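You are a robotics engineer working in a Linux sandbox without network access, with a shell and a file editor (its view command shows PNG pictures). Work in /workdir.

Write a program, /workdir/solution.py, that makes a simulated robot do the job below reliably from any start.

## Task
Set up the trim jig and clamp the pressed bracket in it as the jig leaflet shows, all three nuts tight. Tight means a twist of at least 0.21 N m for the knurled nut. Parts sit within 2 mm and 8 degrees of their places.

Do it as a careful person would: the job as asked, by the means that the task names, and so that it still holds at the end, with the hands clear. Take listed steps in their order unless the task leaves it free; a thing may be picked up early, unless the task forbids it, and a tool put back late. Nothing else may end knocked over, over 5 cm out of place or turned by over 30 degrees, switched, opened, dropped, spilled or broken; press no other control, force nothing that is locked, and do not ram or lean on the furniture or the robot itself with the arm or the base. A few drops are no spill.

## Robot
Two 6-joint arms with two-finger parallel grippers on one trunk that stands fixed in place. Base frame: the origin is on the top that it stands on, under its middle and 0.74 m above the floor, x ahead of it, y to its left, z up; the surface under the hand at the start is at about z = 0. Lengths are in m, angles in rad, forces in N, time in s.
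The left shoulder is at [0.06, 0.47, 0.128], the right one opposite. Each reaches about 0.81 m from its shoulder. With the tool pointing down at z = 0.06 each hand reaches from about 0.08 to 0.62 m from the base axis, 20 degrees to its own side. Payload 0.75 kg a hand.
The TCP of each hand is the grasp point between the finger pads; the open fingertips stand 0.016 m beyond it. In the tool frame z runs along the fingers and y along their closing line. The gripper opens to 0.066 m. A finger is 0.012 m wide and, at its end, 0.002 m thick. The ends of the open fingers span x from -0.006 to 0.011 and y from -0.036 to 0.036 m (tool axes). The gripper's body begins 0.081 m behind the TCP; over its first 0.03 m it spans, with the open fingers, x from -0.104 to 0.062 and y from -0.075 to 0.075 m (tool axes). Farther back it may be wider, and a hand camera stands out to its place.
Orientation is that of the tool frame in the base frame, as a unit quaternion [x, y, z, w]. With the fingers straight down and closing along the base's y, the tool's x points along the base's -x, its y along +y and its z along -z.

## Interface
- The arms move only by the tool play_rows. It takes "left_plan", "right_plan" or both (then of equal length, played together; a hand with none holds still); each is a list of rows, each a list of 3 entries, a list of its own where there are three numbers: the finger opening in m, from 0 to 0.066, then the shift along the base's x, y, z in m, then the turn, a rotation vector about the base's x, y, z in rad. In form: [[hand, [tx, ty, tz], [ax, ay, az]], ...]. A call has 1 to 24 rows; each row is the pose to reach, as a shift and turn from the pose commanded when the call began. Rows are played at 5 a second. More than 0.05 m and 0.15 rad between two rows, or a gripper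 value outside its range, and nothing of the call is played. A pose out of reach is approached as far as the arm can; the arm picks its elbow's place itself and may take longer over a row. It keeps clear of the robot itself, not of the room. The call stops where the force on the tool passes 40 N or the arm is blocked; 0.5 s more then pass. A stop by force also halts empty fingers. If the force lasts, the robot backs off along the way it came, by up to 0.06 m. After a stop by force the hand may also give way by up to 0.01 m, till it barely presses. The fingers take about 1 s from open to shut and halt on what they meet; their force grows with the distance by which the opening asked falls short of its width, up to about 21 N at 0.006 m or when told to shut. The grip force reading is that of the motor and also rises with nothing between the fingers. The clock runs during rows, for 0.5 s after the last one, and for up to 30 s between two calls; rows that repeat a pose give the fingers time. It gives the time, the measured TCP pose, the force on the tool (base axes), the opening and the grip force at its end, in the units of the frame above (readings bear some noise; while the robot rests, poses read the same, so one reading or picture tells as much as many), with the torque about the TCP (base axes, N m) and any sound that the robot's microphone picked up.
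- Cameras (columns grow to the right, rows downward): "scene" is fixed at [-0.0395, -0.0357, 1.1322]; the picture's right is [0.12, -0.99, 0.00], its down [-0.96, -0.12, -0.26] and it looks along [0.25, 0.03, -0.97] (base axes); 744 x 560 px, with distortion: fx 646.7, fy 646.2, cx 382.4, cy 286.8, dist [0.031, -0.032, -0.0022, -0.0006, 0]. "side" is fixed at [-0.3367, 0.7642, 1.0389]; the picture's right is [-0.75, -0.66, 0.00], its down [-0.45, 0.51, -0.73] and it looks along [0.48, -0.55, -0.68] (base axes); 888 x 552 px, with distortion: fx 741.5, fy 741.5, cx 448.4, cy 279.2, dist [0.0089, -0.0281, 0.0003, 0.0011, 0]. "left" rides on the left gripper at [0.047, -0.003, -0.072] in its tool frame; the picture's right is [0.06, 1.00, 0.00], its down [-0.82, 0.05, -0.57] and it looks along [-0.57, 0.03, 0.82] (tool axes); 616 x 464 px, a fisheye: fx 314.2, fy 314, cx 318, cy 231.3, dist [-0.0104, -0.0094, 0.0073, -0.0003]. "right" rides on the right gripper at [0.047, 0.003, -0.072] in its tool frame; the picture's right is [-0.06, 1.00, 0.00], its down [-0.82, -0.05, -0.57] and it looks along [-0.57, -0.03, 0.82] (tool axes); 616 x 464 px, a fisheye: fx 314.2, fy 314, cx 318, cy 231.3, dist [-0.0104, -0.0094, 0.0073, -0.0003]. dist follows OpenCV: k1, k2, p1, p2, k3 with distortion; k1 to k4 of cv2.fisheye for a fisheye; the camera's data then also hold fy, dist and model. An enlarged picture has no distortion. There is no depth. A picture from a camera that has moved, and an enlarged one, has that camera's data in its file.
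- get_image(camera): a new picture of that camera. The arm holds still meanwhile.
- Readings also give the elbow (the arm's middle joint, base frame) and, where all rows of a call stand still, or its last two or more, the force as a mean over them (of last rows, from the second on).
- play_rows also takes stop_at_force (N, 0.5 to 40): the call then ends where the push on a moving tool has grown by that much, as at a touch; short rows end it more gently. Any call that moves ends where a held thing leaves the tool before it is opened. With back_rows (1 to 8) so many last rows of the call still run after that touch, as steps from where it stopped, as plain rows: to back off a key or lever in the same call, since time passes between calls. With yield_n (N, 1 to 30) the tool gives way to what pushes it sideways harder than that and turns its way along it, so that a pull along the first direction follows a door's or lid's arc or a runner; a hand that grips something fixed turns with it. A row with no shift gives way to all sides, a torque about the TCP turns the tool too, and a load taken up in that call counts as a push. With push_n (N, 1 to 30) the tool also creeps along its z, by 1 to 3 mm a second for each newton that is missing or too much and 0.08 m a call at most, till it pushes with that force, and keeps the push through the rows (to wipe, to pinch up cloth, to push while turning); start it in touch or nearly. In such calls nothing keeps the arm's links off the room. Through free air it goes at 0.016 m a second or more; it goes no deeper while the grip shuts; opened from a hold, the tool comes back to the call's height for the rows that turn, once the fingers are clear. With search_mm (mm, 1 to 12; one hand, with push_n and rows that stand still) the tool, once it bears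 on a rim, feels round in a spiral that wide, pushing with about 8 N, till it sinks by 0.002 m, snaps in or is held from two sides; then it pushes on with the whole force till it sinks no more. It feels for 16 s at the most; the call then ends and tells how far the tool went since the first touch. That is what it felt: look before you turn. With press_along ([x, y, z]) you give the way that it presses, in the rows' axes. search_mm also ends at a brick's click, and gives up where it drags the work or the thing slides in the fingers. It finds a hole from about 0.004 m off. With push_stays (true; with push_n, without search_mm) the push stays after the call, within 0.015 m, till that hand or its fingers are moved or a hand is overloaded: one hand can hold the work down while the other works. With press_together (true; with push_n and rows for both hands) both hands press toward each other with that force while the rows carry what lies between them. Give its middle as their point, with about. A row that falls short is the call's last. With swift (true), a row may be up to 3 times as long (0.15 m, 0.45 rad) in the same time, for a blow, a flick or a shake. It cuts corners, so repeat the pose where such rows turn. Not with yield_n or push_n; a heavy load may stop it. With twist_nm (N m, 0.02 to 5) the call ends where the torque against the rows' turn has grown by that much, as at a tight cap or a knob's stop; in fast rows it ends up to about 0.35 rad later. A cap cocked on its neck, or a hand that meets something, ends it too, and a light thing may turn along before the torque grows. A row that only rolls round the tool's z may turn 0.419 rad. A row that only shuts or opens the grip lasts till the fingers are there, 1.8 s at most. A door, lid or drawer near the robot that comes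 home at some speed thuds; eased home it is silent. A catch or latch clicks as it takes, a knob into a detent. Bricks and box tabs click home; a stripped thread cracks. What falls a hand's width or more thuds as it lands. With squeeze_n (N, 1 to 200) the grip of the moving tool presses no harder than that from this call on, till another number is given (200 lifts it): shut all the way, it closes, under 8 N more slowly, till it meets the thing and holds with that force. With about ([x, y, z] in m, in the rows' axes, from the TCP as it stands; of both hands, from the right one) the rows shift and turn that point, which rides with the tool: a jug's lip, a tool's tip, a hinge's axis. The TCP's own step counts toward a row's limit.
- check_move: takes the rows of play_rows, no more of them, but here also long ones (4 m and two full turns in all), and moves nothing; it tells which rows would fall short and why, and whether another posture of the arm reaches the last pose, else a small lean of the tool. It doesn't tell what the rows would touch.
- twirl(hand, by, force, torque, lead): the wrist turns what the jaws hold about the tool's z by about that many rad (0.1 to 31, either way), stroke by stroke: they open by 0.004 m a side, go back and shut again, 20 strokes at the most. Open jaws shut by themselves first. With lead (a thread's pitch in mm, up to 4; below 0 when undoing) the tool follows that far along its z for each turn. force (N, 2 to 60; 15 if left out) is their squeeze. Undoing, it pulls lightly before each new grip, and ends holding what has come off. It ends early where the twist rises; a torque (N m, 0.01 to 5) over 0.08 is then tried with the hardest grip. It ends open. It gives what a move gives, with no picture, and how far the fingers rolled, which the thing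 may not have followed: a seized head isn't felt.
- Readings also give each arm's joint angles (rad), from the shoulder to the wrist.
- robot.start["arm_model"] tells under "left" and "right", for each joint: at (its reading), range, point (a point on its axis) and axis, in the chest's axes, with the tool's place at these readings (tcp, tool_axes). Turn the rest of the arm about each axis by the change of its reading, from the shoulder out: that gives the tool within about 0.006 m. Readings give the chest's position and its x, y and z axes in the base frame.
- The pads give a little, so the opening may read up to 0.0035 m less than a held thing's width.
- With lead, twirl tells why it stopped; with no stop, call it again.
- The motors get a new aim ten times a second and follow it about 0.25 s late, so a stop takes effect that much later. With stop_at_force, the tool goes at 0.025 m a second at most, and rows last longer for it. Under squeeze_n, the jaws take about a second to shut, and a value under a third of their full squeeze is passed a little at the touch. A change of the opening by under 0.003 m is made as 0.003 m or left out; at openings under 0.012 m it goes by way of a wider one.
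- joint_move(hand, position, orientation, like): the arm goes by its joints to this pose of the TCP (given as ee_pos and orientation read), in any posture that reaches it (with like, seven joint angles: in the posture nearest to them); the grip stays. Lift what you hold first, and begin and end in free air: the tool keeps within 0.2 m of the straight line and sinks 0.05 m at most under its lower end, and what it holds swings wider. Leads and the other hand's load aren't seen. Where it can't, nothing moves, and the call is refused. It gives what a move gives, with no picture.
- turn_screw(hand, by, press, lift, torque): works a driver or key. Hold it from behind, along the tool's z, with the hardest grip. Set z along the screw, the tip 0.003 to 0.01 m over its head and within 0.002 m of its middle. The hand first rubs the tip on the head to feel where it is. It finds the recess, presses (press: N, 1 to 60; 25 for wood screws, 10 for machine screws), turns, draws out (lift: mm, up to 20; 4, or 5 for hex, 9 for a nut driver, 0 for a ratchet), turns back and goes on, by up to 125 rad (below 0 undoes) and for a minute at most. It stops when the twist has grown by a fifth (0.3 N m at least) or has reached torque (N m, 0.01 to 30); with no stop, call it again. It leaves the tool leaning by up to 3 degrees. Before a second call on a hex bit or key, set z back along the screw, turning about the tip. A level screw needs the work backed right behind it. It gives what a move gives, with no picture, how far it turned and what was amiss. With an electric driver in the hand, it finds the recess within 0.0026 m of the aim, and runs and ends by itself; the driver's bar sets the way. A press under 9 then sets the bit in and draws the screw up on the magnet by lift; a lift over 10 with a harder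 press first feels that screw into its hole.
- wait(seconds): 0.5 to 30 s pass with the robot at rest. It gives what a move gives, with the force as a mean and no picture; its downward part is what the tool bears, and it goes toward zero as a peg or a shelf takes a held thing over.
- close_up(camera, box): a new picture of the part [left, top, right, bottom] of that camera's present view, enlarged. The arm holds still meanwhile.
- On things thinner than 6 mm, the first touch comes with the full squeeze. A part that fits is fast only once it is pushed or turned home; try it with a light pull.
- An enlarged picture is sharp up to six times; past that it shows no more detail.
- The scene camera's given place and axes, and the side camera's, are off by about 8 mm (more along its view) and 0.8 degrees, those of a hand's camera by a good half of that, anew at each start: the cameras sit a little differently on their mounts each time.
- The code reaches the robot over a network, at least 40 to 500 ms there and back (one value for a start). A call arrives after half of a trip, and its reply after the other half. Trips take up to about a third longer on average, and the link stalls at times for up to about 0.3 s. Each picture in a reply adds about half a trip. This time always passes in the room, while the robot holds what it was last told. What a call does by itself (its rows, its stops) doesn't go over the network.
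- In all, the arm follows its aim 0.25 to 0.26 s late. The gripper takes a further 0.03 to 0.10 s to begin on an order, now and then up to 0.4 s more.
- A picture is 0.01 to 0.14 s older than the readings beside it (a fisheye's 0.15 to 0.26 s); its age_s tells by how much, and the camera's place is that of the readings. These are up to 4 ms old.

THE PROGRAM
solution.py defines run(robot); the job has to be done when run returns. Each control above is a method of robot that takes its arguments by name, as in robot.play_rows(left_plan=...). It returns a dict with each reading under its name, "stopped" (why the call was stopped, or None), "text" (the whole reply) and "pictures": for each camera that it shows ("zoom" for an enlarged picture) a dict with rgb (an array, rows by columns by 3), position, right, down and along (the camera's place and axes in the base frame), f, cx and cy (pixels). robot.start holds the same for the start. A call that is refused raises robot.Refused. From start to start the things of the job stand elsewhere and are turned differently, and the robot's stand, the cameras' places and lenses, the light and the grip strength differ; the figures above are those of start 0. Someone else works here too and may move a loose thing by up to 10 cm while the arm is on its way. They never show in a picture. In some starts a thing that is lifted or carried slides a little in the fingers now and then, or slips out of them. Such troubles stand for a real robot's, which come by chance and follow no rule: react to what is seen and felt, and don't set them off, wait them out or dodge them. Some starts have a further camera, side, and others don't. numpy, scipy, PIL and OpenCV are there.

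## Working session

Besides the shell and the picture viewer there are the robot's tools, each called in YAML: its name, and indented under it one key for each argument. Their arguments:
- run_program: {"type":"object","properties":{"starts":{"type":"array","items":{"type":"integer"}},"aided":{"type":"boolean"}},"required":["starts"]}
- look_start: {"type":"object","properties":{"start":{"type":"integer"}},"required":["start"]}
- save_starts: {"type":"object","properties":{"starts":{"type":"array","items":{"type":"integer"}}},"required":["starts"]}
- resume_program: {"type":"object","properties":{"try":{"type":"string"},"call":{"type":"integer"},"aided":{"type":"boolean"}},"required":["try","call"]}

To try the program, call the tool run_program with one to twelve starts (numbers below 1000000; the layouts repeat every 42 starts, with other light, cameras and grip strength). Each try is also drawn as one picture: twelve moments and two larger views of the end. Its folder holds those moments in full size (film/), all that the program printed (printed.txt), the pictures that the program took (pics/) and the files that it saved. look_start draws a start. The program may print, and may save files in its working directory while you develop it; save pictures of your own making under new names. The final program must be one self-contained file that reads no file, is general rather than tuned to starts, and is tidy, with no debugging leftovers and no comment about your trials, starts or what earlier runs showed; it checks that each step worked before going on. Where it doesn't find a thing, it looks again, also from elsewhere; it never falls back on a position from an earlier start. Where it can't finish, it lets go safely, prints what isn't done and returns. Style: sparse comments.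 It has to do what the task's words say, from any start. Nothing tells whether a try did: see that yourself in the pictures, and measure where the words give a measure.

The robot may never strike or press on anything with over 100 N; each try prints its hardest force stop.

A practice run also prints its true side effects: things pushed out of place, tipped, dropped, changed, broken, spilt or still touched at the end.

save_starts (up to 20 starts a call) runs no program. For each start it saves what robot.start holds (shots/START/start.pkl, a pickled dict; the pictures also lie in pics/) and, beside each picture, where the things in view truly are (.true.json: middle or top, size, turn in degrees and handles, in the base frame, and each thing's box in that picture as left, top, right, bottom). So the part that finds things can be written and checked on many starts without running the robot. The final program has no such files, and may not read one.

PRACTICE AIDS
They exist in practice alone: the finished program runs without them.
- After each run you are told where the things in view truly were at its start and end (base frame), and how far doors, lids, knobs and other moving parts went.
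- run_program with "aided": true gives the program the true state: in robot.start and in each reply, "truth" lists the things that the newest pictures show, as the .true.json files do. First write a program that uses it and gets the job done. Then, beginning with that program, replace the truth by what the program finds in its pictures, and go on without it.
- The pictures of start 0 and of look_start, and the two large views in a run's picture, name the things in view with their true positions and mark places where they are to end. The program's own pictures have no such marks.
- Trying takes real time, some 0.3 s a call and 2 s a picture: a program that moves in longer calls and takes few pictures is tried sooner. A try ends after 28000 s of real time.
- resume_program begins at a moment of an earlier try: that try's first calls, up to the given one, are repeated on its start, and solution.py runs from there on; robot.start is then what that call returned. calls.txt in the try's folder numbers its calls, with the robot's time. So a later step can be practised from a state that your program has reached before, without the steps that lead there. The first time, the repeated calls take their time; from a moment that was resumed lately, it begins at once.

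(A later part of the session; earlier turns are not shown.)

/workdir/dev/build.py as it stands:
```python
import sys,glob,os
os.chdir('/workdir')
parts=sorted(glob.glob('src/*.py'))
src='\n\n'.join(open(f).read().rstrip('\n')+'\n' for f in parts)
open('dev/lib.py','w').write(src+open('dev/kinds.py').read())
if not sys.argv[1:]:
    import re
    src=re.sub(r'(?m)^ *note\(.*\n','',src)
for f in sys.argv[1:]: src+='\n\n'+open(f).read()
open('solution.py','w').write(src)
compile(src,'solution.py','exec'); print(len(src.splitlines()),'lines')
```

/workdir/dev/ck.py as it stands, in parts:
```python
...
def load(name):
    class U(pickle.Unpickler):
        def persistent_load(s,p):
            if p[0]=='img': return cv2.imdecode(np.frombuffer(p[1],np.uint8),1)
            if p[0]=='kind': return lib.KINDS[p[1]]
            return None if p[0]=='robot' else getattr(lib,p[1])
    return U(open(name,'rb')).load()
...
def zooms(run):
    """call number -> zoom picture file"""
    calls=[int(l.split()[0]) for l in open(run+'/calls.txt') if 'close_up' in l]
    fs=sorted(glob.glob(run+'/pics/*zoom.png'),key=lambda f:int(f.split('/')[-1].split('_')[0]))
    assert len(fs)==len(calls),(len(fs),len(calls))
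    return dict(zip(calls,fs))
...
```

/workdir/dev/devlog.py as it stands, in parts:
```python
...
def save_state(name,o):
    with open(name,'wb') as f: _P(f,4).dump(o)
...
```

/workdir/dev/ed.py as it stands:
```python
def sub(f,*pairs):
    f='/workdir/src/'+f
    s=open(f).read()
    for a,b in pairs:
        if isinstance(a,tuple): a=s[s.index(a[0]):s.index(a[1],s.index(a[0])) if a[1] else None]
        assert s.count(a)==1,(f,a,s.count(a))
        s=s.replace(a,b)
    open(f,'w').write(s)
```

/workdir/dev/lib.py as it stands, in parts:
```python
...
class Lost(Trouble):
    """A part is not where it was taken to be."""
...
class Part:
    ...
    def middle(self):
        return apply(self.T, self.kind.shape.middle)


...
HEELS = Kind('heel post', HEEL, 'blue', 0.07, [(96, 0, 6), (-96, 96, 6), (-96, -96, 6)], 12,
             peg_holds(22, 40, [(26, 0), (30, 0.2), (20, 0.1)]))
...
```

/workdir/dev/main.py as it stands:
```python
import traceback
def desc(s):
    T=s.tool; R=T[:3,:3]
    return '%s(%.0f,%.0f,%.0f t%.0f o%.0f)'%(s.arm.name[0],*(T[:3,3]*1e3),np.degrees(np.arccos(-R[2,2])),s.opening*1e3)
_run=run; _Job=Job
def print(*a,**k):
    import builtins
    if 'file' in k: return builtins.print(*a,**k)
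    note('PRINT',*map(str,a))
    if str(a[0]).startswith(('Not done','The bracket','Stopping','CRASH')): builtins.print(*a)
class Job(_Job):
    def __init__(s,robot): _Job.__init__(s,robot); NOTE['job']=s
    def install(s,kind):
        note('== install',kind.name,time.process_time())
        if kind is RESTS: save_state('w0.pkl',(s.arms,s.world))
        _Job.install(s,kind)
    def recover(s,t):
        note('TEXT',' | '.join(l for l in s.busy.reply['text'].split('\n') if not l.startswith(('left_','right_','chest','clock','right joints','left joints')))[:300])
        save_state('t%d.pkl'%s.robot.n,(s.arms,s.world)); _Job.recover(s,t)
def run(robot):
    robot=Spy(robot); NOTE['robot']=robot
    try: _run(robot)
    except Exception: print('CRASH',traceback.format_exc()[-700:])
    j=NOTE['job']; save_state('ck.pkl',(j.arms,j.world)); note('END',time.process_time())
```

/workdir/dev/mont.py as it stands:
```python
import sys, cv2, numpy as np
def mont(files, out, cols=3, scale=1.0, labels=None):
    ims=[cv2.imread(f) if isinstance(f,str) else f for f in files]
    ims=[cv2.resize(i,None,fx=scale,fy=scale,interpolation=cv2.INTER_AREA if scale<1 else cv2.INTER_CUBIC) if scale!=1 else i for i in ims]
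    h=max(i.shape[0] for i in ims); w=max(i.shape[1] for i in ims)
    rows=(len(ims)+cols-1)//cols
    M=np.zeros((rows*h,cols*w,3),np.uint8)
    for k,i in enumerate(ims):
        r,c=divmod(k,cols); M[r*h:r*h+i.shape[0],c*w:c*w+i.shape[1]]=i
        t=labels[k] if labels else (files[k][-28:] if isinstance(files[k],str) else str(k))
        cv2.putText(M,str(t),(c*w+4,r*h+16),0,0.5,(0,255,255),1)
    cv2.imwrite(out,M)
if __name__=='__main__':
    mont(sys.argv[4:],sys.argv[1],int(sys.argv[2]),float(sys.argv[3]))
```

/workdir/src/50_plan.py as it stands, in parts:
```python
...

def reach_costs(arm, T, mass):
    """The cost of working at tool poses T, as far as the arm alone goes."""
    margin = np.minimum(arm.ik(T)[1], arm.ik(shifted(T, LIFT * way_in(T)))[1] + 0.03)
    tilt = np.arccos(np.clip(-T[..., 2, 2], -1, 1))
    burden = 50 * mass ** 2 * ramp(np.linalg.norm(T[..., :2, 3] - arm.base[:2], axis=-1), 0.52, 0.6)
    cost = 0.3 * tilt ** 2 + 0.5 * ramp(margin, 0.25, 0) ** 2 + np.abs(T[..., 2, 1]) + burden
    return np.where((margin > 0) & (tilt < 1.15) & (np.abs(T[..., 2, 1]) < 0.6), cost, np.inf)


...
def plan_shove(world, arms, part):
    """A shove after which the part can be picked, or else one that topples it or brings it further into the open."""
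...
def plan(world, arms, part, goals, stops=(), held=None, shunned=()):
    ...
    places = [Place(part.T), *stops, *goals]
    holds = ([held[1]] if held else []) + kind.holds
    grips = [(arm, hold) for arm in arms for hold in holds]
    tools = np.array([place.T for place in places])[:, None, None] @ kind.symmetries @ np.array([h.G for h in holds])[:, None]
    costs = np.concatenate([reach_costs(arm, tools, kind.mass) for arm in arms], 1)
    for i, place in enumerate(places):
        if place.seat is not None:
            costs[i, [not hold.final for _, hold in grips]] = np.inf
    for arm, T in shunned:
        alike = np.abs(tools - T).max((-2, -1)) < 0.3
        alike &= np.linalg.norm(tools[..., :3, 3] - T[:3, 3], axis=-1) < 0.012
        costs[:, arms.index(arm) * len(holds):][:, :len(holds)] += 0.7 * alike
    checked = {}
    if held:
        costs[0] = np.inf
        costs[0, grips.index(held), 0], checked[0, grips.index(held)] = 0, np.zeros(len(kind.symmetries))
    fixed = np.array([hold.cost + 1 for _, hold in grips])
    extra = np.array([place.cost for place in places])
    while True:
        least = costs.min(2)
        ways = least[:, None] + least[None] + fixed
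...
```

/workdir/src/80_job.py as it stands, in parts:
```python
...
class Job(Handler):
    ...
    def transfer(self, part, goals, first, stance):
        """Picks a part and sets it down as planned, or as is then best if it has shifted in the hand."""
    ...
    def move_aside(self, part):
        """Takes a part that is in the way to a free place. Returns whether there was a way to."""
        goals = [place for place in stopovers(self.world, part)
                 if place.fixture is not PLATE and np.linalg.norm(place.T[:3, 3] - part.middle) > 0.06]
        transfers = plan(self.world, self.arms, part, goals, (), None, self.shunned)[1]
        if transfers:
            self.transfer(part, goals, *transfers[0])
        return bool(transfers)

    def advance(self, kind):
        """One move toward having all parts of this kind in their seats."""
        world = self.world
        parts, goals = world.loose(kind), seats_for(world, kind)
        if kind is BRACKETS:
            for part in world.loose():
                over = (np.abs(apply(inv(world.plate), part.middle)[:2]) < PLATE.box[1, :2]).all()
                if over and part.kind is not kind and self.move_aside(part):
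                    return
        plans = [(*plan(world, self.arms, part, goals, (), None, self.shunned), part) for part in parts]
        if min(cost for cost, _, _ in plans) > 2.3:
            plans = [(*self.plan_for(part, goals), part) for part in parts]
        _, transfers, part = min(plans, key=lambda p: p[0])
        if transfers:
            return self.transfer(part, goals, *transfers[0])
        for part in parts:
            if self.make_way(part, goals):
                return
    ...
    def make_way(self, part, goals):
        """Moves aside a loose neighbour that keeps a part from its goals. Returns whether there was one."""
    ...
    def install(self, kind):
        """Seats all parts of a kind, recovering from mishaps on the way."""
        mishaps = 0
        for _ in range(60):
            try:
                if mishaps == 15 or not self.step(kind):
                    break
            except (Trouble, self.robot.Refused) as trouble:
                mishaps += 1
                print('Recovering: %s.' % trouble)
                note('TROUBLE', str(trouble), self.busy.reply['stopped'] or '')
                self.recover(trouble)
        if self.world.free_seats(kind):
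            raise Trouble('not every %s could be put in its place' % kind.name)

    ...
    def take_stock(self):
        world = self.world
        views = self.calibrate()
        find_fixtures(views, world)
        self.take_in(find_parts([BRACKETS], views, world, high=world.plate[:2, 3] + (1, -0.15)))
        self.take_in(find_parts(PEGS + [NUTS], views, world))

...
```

run_program:
  starts: [260,261,262,263,264,265,266,267]

```text
start 260: the program ran to its end; ended at 1481 s after 691 calls; force stops 0; side effects: none; picture: runs/056_start260/film.png
truly, at the start (base frame, m): black rest button middle [0.31, 0.411, 0.016], turned 89.0 degrees; black rest button middle [0.242, 0.178, 0.023], turned -169.0 degrees; black rest button middle [0.536, 0.325, 0.016], turned 151.0 degrees; brass locating pin middle [0.29, 0.31, 0.023], turned 51.0 degrees; brass locating pin middle [0.479, 0.096, 0.015], turned 103.0 degrees; red guide post middle [0.092, 0.096, 0.036], turned 131.0 degrees; red guide post middle [0.181, 0.383, 0.036], turned -86.0 degrees; blue heel post middle [0.485, 0.221, 0.02], turned -75.0 degrees; blue heel post middle [0.501, 0.277, 0.02], turned -51.0 degrees; blue heel post middle [0.09, 0.032, 0.02], turned 81.0 degrees; pressed seat bracket middle [0.435, -0.497, 0.015], turned -118.0 degrees; clamp strap middle [0.411, -0.245, 0.02], turned -91.0 degrees; thick washer middle [0.329, -0.244, 0.017], turned -91.0 degrees; clamp strap middle [0.41, -0.291, 0.02], turned -91.0 degrees; thick washer middle [0.328, -0.29, 0.017], turned -91.0 degrees; clamp strap middle [0.409, -0.337, 0.02], turned -91.0 degrees
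truly, at the end (base frame, m): black rest button middle [0.303, 0.046, 0.022], turned -93.0 degrees; black rest button middle [0.303, -0.146, 0.022], turned -66.0 degrees; black rest button middle [0.367, -0.05, 0.022], turned 119.0 degrees; brass locating pin middle [0.367, 0.046, 0.029], turned 79.0 degrees; brass locating pin middle [0.367, -0.146, 0.029], turned -153.0 degrees; red guide post middle [0.335, 0.078, 0.042], turned 115.0 degrees; red guide post middle [0.335, -0.178, 0.042], turned 17.0 degrees; blue heel post middle [0.431, -0.05, 0.026], turned -78.0 degrees; blue heel post middle [0.239, 0.046, 0.026], turned 142.0 degrees; blue heel post middle [0.239, -0.146, 0.026], turned -70.0 degrees; pressed seat bracket middle [0.335, -0.05, 0.052], turned -90.0 degrees; clamp strap middle [0.269, -0.145, 0.045], turned -90.0 degrees; thick washer middle [0.271, 0.046, 0.052], turned -165.0 degrees; clamp strap middle [0.269, 0.046, 0.045], turned -90.0 degrees; thick washer middle [0.271, -0.146, 0.052], turned 60.0 degrees; clamp strap middle [0.402, -0.05, 0.045], turned 89.0 degrees
Recovering: the locating pin is not where it should be.
The bracket is clamped and all three nuts are tight.

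start 261: the program ran to its end; ended at 1446 s after 700 calls; force stops 0; side effects: none; picture: runs/056_start261/film.png
truly, at the start (base frame, m): black rest button middle [0.213, 0.191, 0.011], turned 87.0 degrees; black rest button middle [0.549, 0.215, 0.016], turned 84.0 degrees; black rest button middle [0.242, 0.064, 0.016], turned -96.0 degrees; brass locating pin middle [0.403, 0.264, 0.023], turned -103.0 degrees; brass locating pin middle [0.353, 0.068, 0.021], turned 111.0 degrees; red guide post middle [0.36, 0.293, 0.036], turned 78.0 degrees; red guide post middle [0.189, 0.036, 0.036], turned 150.0 degrees; blue heel post middle [0.308, 0.295, 0.02], turned 131.0 degrees; blue heel post middle [0.161, 0.183, 0.02], turned -147.0 degrees; blue heel post middle [0.456, 0.281, 0.02], turned 103.0 degrees; pressed seat bracket middle [0.356, -0.553, 0.015], turned 26.0 degrees; clamp strap middle [0.383, -0.302, 0.02], turned -84.0 degrees; thick washer middle [0.302, -0.311, 0.017], turned -84.0 degrees; clamp strap middle [0.388, -0.348, 0.02], turned -84.0 degrees; thick washer middle [0.307, -0.357, 0.017], turned -84.0 degrees; clamp strap middle [0.393, -0.394, 0.02], turned -84.0 degrees
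truly, at the end (base frame, m): black rest button middle [0.367, -0.1, 0.022], turned -134.0 degrees; black rest button middle [0.303, -0.196, 0.022], turned 116.0 degrees; black rest button middle [0.303, -0.004, 0.022], turned 173.0 degrees; brass locating pin middle [0.367, -0.004, 0.029], turned -76.0 degrees; brass locating pin middle [0.367, -0.196, 0.029], turned -48.0 degrees; red guide post middle [0.335, 0.028, 0.042], turned -132.0 degrees; red guide post middle [0.335, -0.228, 0.042], turned 149.0 degrees; blue heel post middle [0.239, -0.004, 0.026], turned -35.0 degrees; blue heel post middle [0.431, -0.1, 0.026], turned 151.0 degrees; blue heel post middle [0.239, -0.196, 0.026], turned -21.0 degrees; pressed seat bracket middle [0.335, -0.101, 0.052], turned -90.0 degrees; clamp strap middle [0.401, -0.1, 0.045], turned 90.0 degrees; thick washer middle [0.271, -0.004, 0.052], turned 172.0 degrees; clamp strap middle [0.269, -0.195, 0.045], turned -90.0 degrees; thick washer middle [0.271, -0.196, 0.052], turned 112.0 degrees; clamp strap middle [0.269, -0.003, 0.045], turned -90.0 degrees
Recovering: the rest button is not where it should be.
The bracket is clamped and all three nuts are tight.

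start 262: the program ran to its end; ended at 1385 s after 696 calls; force stops 0; side effects: none; picture: runs/056_start262/film.png
truly, at the start (base frame, m): black rest button middle [0.207, 0.381, 0.016], turned 56.0 degrees; black rest button middle [0.029, 0.271, 0.016], turned -38.0 degrees; black rest button middle [0.132, 0.043, 0.011], turned 90.0 degrees; brass locating pin middle [0.479, 0.276, 0.023], turned -137.0 degrees; brass locating pin middle [0.088, 0.343, 0.023], turned -25.0 degrees; red guide post middle [0.146, 0.275, 0.036], turned -117.0 degrees; red guide post middle [0.071, 0.145, 0.036], turned 46.0 degrees; blue heel post middle [0.374, 0.115, 0.018], turned 151.0 degrees; blue heel post middle [0.377, 0.378, 0.02], turned -11.0 degrees; blue heel post middle [0.444, 0.054, 0.011], turned 88.0 degrees; pressed seat bracket middle [0.356, -0.502, 0.015], turned 15.0 degrees; clamp strap middle [0.294, -0.259, 0.02], turned -85.0 degrees; thick washer middle [0.212, -0.266, 0.017], turned -85.0 degrees; clamp strap middle [0.297, -0.305, 0.02], turned -85.0 degrees; thick washer middle [0.216, -0.312, 0.017], turned -85.0 degrees; clamp strap middle [0.301, -0.351, 0.02], turned -85.0 degrees
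truly, at the end (base frame, m): black rest button middle [0.253, 0.046, 0.022], turned -38.0 degrees; black rest button middle [0.253, -0.146, 0.022], turned -56.0 degrees; brass locating pin middle [0.317, 0.046, 0.029], turned 55.0 degrees; brass locating pin middle [0.317, -0.146, 0.029], turned -146.0 degrees; red guide post middle [0.285, 0.078, 0.042], turned -117.0 degrees; red guide post middle [0.285, -0.178, 0.042], turned -14.0 degrees; blue heel post middle [0.189, 0.046, 0.026], turned 47.0 degrees; blue heel post middle [0.189, -0.146, 0.026], turned 38.0 degrees; blue heel post middle [0.381, -0.05, 0.026], turned 11.0 degrees; pressed seat bracket middle [0.285, -0.05, 0.052], turned -90.0 degrees; clamp strap middle [0.219, -0.145, 0.045], turned -90.0 degrees; thick washer middle [0.221, -0.146, 0.052], turned 158.0 degrees; clamp strap middle [0.351, -0.05, 0.045], turned 90.0 degrees; thick washer middle [0.221, 0.046, 0.052], turned 113.0 degrees; clamp strap middle [0.219, 0.045, 0.045], turned -90.0 degrees; thick washer middle [0.349, -0.05, 0.052], turned -171.0 degrees
Recovering: the heel post is not where it should be.
Recovering: the hand does not get to the part.
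The bracket is clamped and all three nuts are tight.

start 263: the program ran to its end; ended at 1380 s after 707 calls; force stops 0; side effects: none; picture: runs/056_start263/film.png
truly, at the start (base frame, m): black rest button middle [0.601, 0.179, 0.016], turned -110.0 degrees; black rest button middle [0.475, -0.006, 0.016], turned -65.0 degrees; black rest button middle [0.13, 0.069, 0.016], turned -149.0 degrees; brass locating pin middle [0.12, 0.18, 0.023], turned 43.0 degrees; brass locating pin middle [0.351, 0.362, 0.023], turned 163.0 degrees; red guide post middle [0.481, 0.052, 0.036], turned 124.0 degrees; red guide post middle [0.58, 0.25, 0.036], turned 107.0 degrees; blue heel post middle [0.441, 0.113, 0.02], turned -63.0 degrees; blue heel post middle [0.206, 0.016, 0.02], turned -38.0 degrees; blue heel post middle [0.185, 0.141, 0.02], turned -78.0 degrees; pressed seat bracket middle [0.452, -0.47, 0.015], turned -162.0 degrees; clamp strap middle [0.43, -0.249, 0.02], turned -93.0 degrees; thick washer middle [0.348, -0.245, 0.017], turned -93.0 degrees; clamp strap middle [0.428, -0.295, 0.02], turned -93.0 degrees; thick washer middle [0.346, -0.291, 0.017], turned -93.0 degrees; clamp strap middle [0.425, -0.341, 0.02], turned -93.0 degrees
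truly, at the end (base frame, m): black rest button middle [0.303, -0.146, 0.022], turned 101.0 degrees; black rest button middle [0.367, -0.05, 0.022], turned 84.0 degrees; black rest button middle [0.303, 0.046, 0.022], turned 31.0 degrees; brass locating pin middle [0.367, 0.046, 0.029], turned 130.0 degrees; brass locating pin middle [0.367, -0.146, 0.029], turned 86.0 degrees; red guide post middle [0.335, -0.178, 0.042], turned 79.0 degrees; red guide post middle [0.335, 0.078, 0.042], turned -163.0 degrees; blue heel post middle [0.239, 0.046, 0.026], turned 11.0 degrees; blue heel post middle [0.239, -0.146, 0.026], turned -36.0 degrees; blue heel post middle [0.431, -0.05, 0.026], turned -79.0 degrees; pressed seat bracket middle [0.335, -0.05, 0.052], turned -90.0 degrees; clamp strap middle [0.269, 0.045, 0.045], turned -90.0 degrees; thick washer middle [0.272, -0.146, 0.052], turned 60.0 degrees; clamp strap middle [0.27, -0.146, 0.045], turned -90.0 degrees; thick washer middle [0.271, 0.046, 0.052], turned 149.0 degrees; clamp strap middle [0.402, -0.05, 0.045], turned 90.0 degrees
Recovering: the heel post is not where it should be.
Recovering: the nut is not where it should be.
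Setting the nut down: the right arm was stopped: stopped in row 8 (right hand): the held thing left the tool; the commanded pose is now the measured one.
Recovering: the nut is not where it should be.
The bracket is clamped and all three nuts are tight.

start 264: the program ran to its end; ended at 1287 s after 623 calls; force stops 0; side effects: none; picture: runs/056_start264/film.png
truly, at the start (base frame, m): black rest button middle [0.205, 0.191, 0.016], turned -165.0 degrees; black rest button middle [0.157, -0.024, 0.016], turned 93.0 degrees; black rest button middle [0.107, -0.014, 0.016], turned -158.0 degrees; brass locating pin middle [0.365, 0.017, 0.023], turned 110.0 degrees; brass locating pin middle [0.486, -0.128, 0.023], turned 5.0 degrees; red guide post middle [0.07, -0.105, 0.036], turned -139.0 degrees; red guide post middle [0.463, 0.0, 0.036], turned 31.0 degrees; blue heel post middle [0.163, 0.208, 0.02], turned 171.0 degrees; blue heel post middle [0.391, 0.29, 0.02], turned 93.0 degrees; blue heel post middle [0.16, -0.212, 0.02], turned -81.0 degrees; pressed seat bracket middle [0.409, -0.602, 0.015], turned -34.0 degrees; clamp strap middle [0.429, -0.353, 0.02], turned -85.0 degrees; thick washer middle [0.348, -0.36, 0.017], turned -85.0 degrees; clamp strap middle [0.433, -0.398, 0.02], turned -85.0 degrees; thick washer middle [0.351, -0.406, 0.017], turned -85.0 degrees; clamp strap middle [0.437, -0.444, 0.02], turned -85.0 degrees
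truly, at the end (base frame, m): black rest button middle [0.367, -0.15, 0.022], turned 76.0 degrees; black rest button middle [0.303, -0.246, 0.022], turned 79.0 degrees; black rest button middle [0.303, -0.054, 0.022], turned 67.0 degrees; brass locating pin middle [0.367, -0.054, 0.029], turned -70.0 degrees; brass locating pin middle [0.367, -0.246, 0.029], turned -159.0 degrees; red guide post middle [0.335, -0.278, 0.042], turned 130.0 degrees; red guide post middle [0.335, -0.022, 0.042], turned 92.0 degrees; blue heel post middle [0.431, -0.15, 0.026], turned 111.0 degrees; blue heel post middle [0.239, -0.246, 0.026], turned 24.0 degrees; blue heel post middle [0.239, -0.054, 0.026], turned 85.0 degrees; pressed seat bracket middle [0.335, -0.15, 0.052], turned -90.0 degrees; clamp strap middle [0.269, -0.054, 0.045], turned -90.0 degrees; thick washer middle [0.271, -0.054, 0.052], turned -37.0 degrees; clamp strap middle [0.401, -0.15, 0.045], turned 90.0 degrees; thick washer middle [0.399, -0.15, 0.052], turned 97.0 degrees; clamp strap middle [0.269, -0.246, 0.045], turned -90.0 degrees
The bracket is clamped and all three nuts are tight.

start 265: the program ran to its end; ended at 1236 s after 644 calls; force stops 0; side effects: none; picture: runs/056_start265/film.png
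truly, at the start (base frame, m): black rest button middle [0.277, 0.348, 0.016], turned -3.0 degrees; black rest button middle [0.122, 0.185, 0.016], turned 36.0 degrees; black rest button middle [0.157, -0.022, 0.016], turned -106.0 degrees; brass locating pin middle [0.588, 0.216, 0.023], turned 15.0 degrees; brass locating pin middle [0.474, 0.342, 0.023], turned 129.0 degrees; red guide post middle [0.32, 0.332, 0.036], turned 2.0 degrees; red guide post middle [0.222, 0.12, 0.036], turned 88.0 degrees; blue heel post middle [0.486, 0.043, 0.02], turned 177.0 degrees; blue heel post middle [0.171, 0.204, 0.02], turned -153.0 degrees; blue heel post middle [0.387, 0.119, 0.02], turned -141.0 degrees; pressed seat bracket middle [0.431, -0.48, 0.015], turned -179.0 degrees; clamp strap middle [0.406, -0.272, 0.02], turned -91.0 degrees; thick washer middle [0.324, -0.271, 0.017], turned -91.0 degrees; clamp strap middle [0.405, -0.318, 0.02], turned -91.0 degrees; thick washer middle [0.323, -0.317, 0.017], turned -91.0 degrees; clamp strap middle [0.404, -0.364, 0.02], turned -91.0 degrees
truly, at the end (base frame, m): black rest button middle [0.367, -0.05, 0.022], turned -35.0 degrees; black rest button middle [0.303, 0.047, 0.022], turned -145.0 degrees; black rest button middle [0.303, -0.146, 0.022], turned 77.0 degrees; brass locating pin middle [0.367, -0.146, 0.029], turned 16.0 degrees; brass locating pin middle [0.367, 0.046, 0.029], turned -161.0 degrees; red guide post middle [0.335, 0.078, 0.042], turned 2.0 degrees; red guide post middle [0.335, -0.178, 0.042], turned 30.0 degrees; blue heel post middle [0.239, -0.146, 0.026], turned 142.0 degrees; blue heel post middle [0.239, 0.046, 0.026], turned 27.0 degrees; blue heel post middle [0.431, -0.05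, 0.026], turned -53.0 degrees; pressed seat bracket middle [0.335, -0.05, 0.052], turned -90.0 degrees; clamp strap middle [0.269, -0.146, 0.045], turned -90.0 degrees; thick washer middle [0.271, -0.146, 0.052], turned -90.0 degrees; clamp strap middle [0.401, -0.05, 0.045], turned 90.0 degrees; thick washer middle [0.271, 0.046, 0.052], turned 36.0 degrees; clamp strap middle [0.268, 0.046, 0.045], turned -90.0 degrees
The bracket is clamped and all three nuts are tight.

start 266: the program ran to its end; ended at 1662 s after 902 calls; force stops 0; side effects: none; picture: runs/056_start266/film.png
truly, at the start (base frame, m): black rest button middle [0.469, 0.225, 0.016], turned -118.0 degrees; black rest button middle [0.361, 0.256, 0.016], turned -57.0 degrees; black rest button middle [0.409, 0.213, 0.016], turned 99.0 degrees; brass locating pin middle [0.347, 0.017, 0.023], turned -93.0 degrees; brass locating pin middle [0.172, 0.172, 0.023], turned 154.0 degrees; red guide post middle [0.204, 0.215, 0.036], turned 89.0 degrees; red guide post middle [0.629, 0.172, 0.036], turned 91.0 degrees; blue heel post middle [0.18, -0.174, 0.02], turned 113.0 degrees; blue heel post middle [0.533, 0.152, 0.02], turned -120.0 degrees; blue heel post middle [0.113, 0.026, 0.02], turned 69.0 degrees; pressed seat bracket middle [0.276, -0.594, 0.015], turned 23.0 degrees; clamp strap middle [0.435, -0.364, 0.02], turned -94.0 degrees; thick washer middle [0.352, -0.357, 0.019], turned -91.0 degrees; clamp strap middle [0.432, -0.41, 0.02], turned -94.0 degrees; thick washer middle [0.35, -0.404, 0.017], turned -98.0 degrees; clamp strap middle [0.428, -0.456, 0.02], turned -94.0 degrees
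truly, at the end (base frame, m): black rest button middle [0.367, -0.15, 0.022], turned -116.0 degrees; black rest button middle [0.303, -0.246, 0.022], turned -66.0 degrees; brass locating pin middle [0.367, -0.246, 0.029], turned -77.0 degrees; brass locating pin middle [0.367, -0.054, 0.029], turned 63.0 degrees; red guide post middle [0.335, -0.022, 0.042], turned -169.0 degrees; red guide post middle [0.335, -0.278, 0.042], turned -146.0 degrees; blue heel post middle [0.239, -0.054, 0.026], turned 113.0 degrees; blue heel post middle [0.431, -0.15, 0.026], turned 102.0 degrees; blue heel post middle [0.239, -0.246, 0.026], turned -133.0 degrees; pressed seat bracket middle [0.335, -0.15, 0.052], turned -90.0 degrees; clamp strap middle [0.269, -0.054, 0.045], turned -90.0 degrees; thick washer middle [0.272, -0.054, 0.052], turned 172.0 degrees; clamp strap middle [0.268, -0.246, 0.045], turned -90.0 degrees; thick washer middle [0.271, -0.245, 0.052], turned 37.0 degrees; clamp strap middle [0.401, -0.15, 0.045], turned 90.0 degrees; thick washer middle [0.399, -0.15, 0.052], turned -157.0 degrees
Setting the rest button down: the left arm was stopped: stopped in row 6 (left hand): the held thing left the tool; the commanded pose is now the measured one.
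Recovering: the rest button is not where it should be.
Recovering: the heel post is not where it should be.
Recovering: the hand does not get to the part.
Recovering: the strap is not where it should be.
The bracket is clamped and all three nuts are tight.

start 267: the program ran to its end; ended at 1954 s after 794 calls; force stops 1, the hardest at 44 N; side effects: none; picture: runs/056_start267/film.png
truly, at the start (base frame, m): black rest button middle [0.186, 0.2, 0.016], turned 1.0 degrees; black rest button middle [0.45, 0.36, 0.016], turned 86.0 degrees; black rest button middle [0.464, 0.313, 0.016], turned 12.0 degrees; brass locating pin middle [0.171, -0.082, 0.023], turned 115.0 degrees; brass locating pin middle [0.318, 0.351, 0.023], turned 16.0 degrees; red guide post middle [0.466, 0.059, 0.036], turned -97.0 degrees; red guide post middle [0.51, 0.317, 0.036], turned -83.0 degrees; blue heel post middle [0.136, 0.217, 0.02], turned 64.0 degrees; blue heel post middle [0.384, 0.114, 0.011], turned 102.0 degrees; blue heel post middle [0.504, 0.244, 0.02], turned -173.0 degrees; pressed seat bracket middle [0.426, -0.487, 0.015], turned 1.0 degrees; clamp strap middle [0.418, -0.238, 0.02], turned -77.0 degrees; thick washer middle [0.338, -0.256, 0.017], turned -77.0 degrees; clamp strap middle [0.428, -0.283, 0.02], turned -77.0 degrees; thick washer middle [0.348, -0.301, 0.017], turned -77.0 degrees; clamp strap middle [0.438, -0.328, 0.02], turned -77.0 degrees
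truly, at the end (base frame, m): black rest button middle [0.303, 0.046, 0.022], turned -14.0 degrees; black rest button middle [0.303, -0.146, 0.022], turned -25.0 degrees; black rest button middle [0.367, -0.05, 0.022], turned -48.0 degrees; brass locating pin middle [0.367, -0.146, 0.029], turned 115.0 degrees; brass locating pin middle [0.367, 0.046, 0.029], turned 102.0 degrees; red guide post middle [0.335, -0.178, 0.042], turned -143.0 degrees; red guide post middle [0.335, 0.078, 0.042], turned -84.0 degrees; blue heel post middle [0.239, -0.146, 0.026], turned 16.0 degrees; blue heel post middle [0.431, -0.05, 0.026], turned 52.0 degrees; blue heel post middle [0.239, 0.046, 0.026], turned 7.0 degrees; pressed seat bracket middle [0.335, -0.049, 0.052], turned -90.0 degrees; clamp strap middle [0.268, -0.146, 0.045], turned -90.0 degrees; thick washer middle [0.399, -0.05, 0.052], turned -53.0 degrees; clamp strap middle [0.269, 0.047, 0.045], turned -90.0 degrees; thick washer middle [0.271, -0.146, 0.052], turned 67.0 degrees; clamp strap middle [0.401, -0.049, 0.045], turned 90.0 degrees
Recovering: the heel post is not where it should be.
Recovering: the heel post is not where it should be.
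Recovering: the hand does not get to the part.
Recovering: the hand does not get to the part.
Recovering: the hand does not get to the part.
Recovering: the hand does not get to the part.
Recovering: the hand does not get to the part.
Recovering: the hand does not get to the part.
Recovering: the hand does not get to the part.
Recovering: the hand does not get to the part.
Recovering: the hand does not get to the part.
Recovering: the heel post is not where it should be.
The bracket is clamped and all three nuts are tight.
```

```bash
cd /workdir; ls runs/056_start267/film; cat > dev/ends.py <<'E'
import cv2,sys,glob,numpy as np
ims=[]
for r in sorted(glob.glob('../runs/%s_start*'%sys.argv[1])):
    f=cv2.imread(r+'/film.png')[600:,:640]
    m=(f[...,0]>200)&(f[...,2]>200)&(f[...,1]<90)
    last=sorted(glob.glob(r+'/film/*.png'))
    im=cv2.imread([x for x in last if 'end' not in x][-1])
    k=im.shape[0]/400; ys,xs=np.nonzero(m); x0=(640-im.shape[1]/k)/2
    cx,cy=(np.median(xs)-x0)*k,np.median(ys)*k; h=int(95*k)
    c=cv2.getRectSubPix(im,(2*h,2*h),(float(cx),float(cy))); c=cv2.resize(c,(400,400),interpolation=cv2.INTER_CUBIC)
    cv2.putText(c,r.split('start')[1],(5,25),0,0.8,(0,255,255),2); ims.append(c)
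while len(ims)%4: ims.append(ims[0]*0)
cv2.imwrite('../v/ends.png',np.vstack([np.hstack(ims[i:i+4]) for i in range(0,len(ims),4)]))
E
cd dev; python3 ends.py 056
```

```text
00_0s.png
01_49s.png
02_93s.png
03_164s.png
04_291s.png
05_400s.png
06_665s.png
07_906s.png
08_1125s.png
09_1389s.png
10_1622s.png
11_1954s.png
```

View /workdir/v/ends.png

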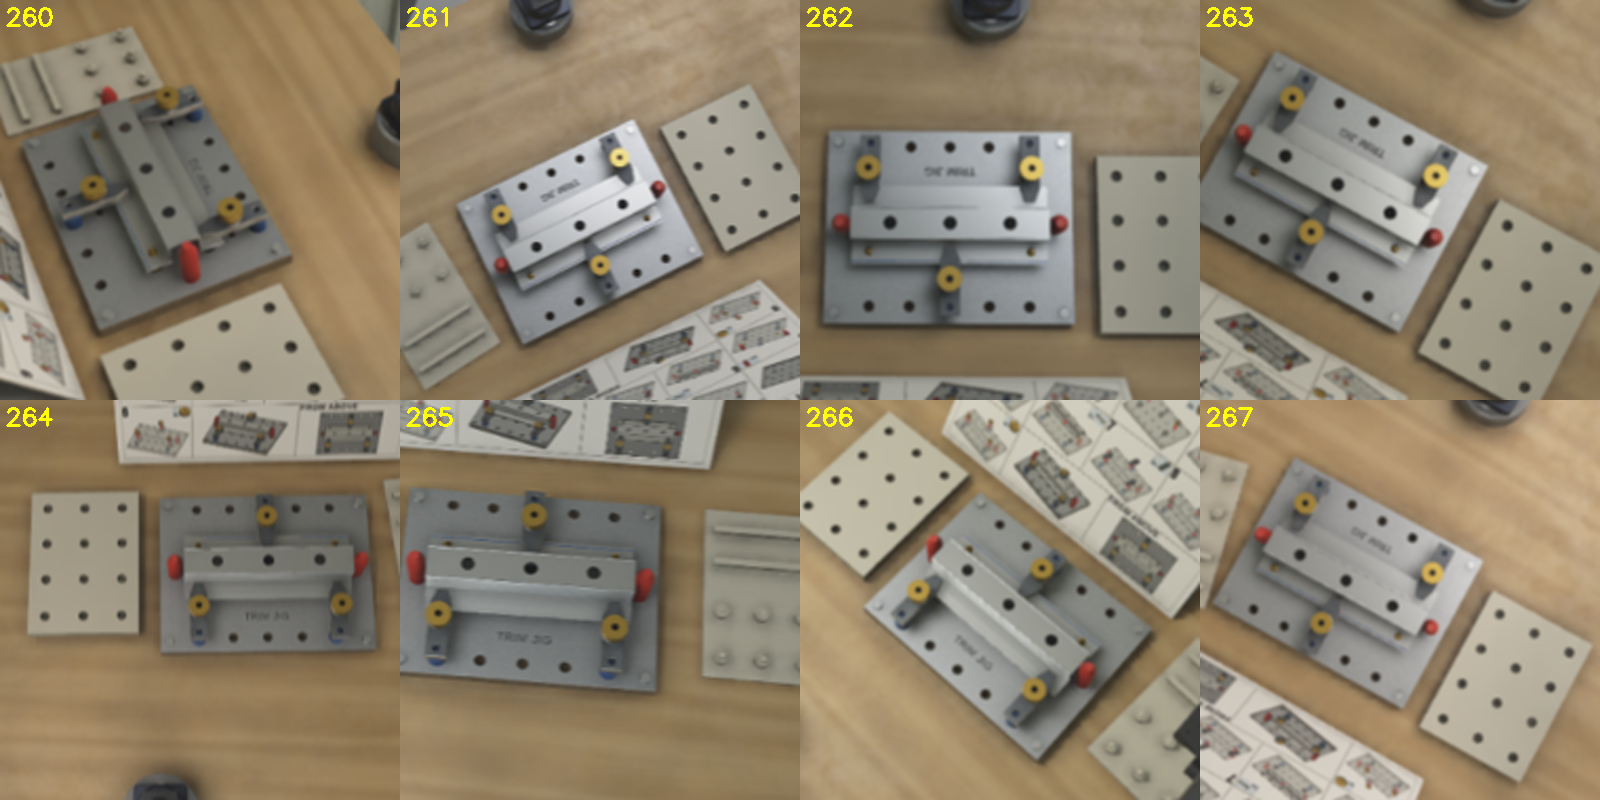

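```bash
cd /workdir/dev; cat > t27.py <<'E'
from ck import *
import sys
run=sys.argv[1]; a,b=int(sys.argv[2]),int(sys.argv[3]); Zs=zooms(run); ims=[]
for c,f in Zs.items():
    if a<=c<=b:
        d=json.load(open(f[:-4]+'.json')); im=cv2.resize(cv2.imread(f),(200,200),interpolation=cv2.INTER_AREA)
        cv2.putText(im,'%d'%c,(3,15),0,0.5,(0,255,255),1); cv2.putText(im,'%.0f %.0f %.0f'%tuple(np.array(d['position'])*1e3),(3,195),0,0.45,(0,255,255),1); ims.append(im)
while len(ims)%7: ims.append(ims[0]*0)
cv2.imwrite('../v/t27.png',np.vstack([np.hstack(ims[i:i+7]) for i in range(0,len(ims),7)]))
E
python3 t27.py ../runs/056_start267 165 440
```

```text
(no output)
```

View /workdir/v/t27.png

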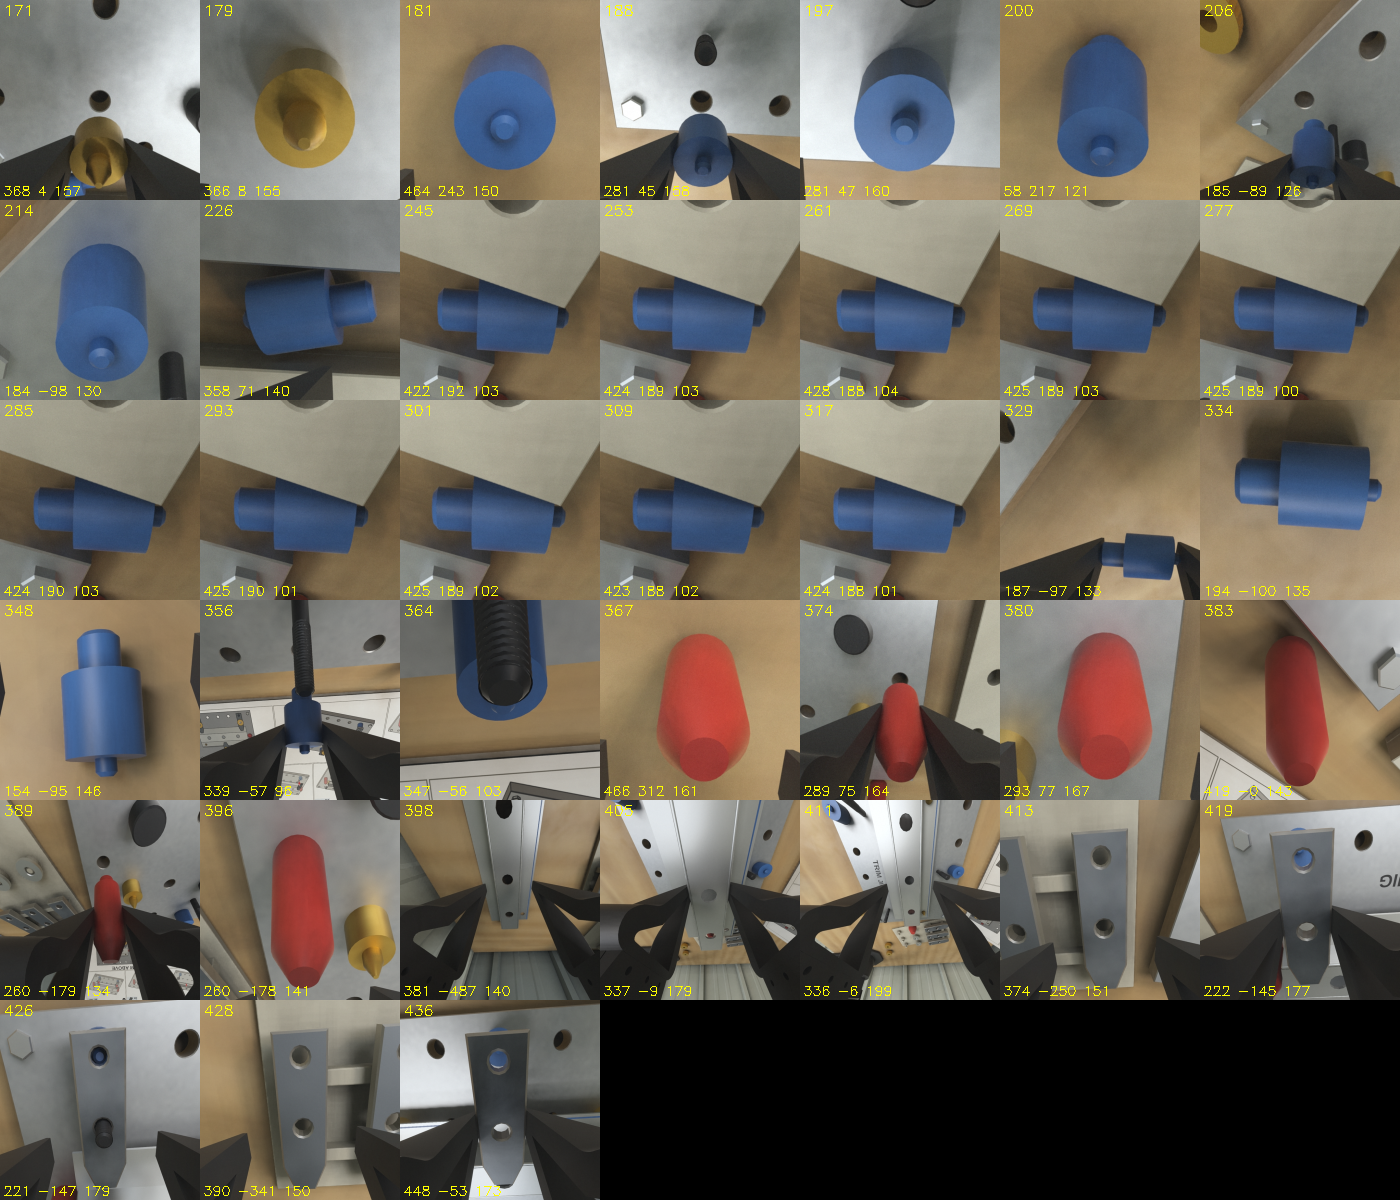

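```bash
cd /workdir/dev; cat > e_tmp.py <<'E'
from ed import sub
sub('50_plan.py',("""    for arm, T in shunned:
        alike = np.abs(tools - T).max((-2, -1)) < 0.3
        alike &= np.linalg.norm(tools[..., :3, 3] - T[:3, 3], axis=-1) < 0.012
        costs[:, arms.index(arm) * len(holds):][:, :len(holds)] += 0.7 * alike
""","""    for arm, T in shunned:
        costs[:, arms.index(arm) * len(holds):][:, :len(holds)] += 0.7 * similar(tools, T)
"""),("""def reach_costs(""","""def similar(tools, T):
    return (np.abs(tools - T).max((-2, -1)) < 0.3) & (np.linalg.norm(tools[..., :3, 3] - T[:3, 3], axis=-1) < 0.012)


def reach_costs("""))
sub('80_job.py',("""        if transfers:
            return self.transfer(part, goals, *transfers[0])
        for part in parts:
            if self.make_way(part, goals):
                return
        parts.sort(key=lambda part: -part.middle[2])
        for part in parts:
            shove = plan_shove(world, self.arms, part)
            if shove:
                self.shove(part, *shove)
                raise Lost(part, part.middle)
        raise Lost(parts[0], parts[0].middle)
""","""        if transfers:
            unlike = [(arm, T) for arm, T in self.shunned if not similar(transfers[0][0].tool, T)]
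            if len(self.shunned) - len(unlike) >= 2:
                self.shunned = unlike
                self.dislodge(part)
            return self.transfer(part, goals, *transfers[0])
        for part in parts:
            if self.make_way(part, goals):
                return
        parts.sort(key=lambda part: -part.middle[2])
        for part in parts:
            self.dislodge(part)
        raise Lost(parts[0], parts[0].middle)

    def dislodge(self, part):
        \"\"\"Shoves a part that cannot be taken as it lies, if there is a way to. It then has to be found anew.\"\"\"
        shove = plan_shove(self.world, self.arms, part)
        if shove:
            self.shove(part, *shove)
            raise Lost(part, part.middle)
"""),("if mishaps == 15 or","if mishaps == 20 or"))
E
python3 e_tmp.py; cat > stress7.py <<'E'
_Job2=Job
class Job(_Job2):
    """heels only (practice only)"""
    def do(s):
        s.take_stock(); save_state('w0.pkl',(s.arms,s.world))
        s.install(HEELS)
E
cd ..; python3 dev/build.py dev/devlog.py dev/main.py dev/stress7.py
```

```text
2428 lines
```

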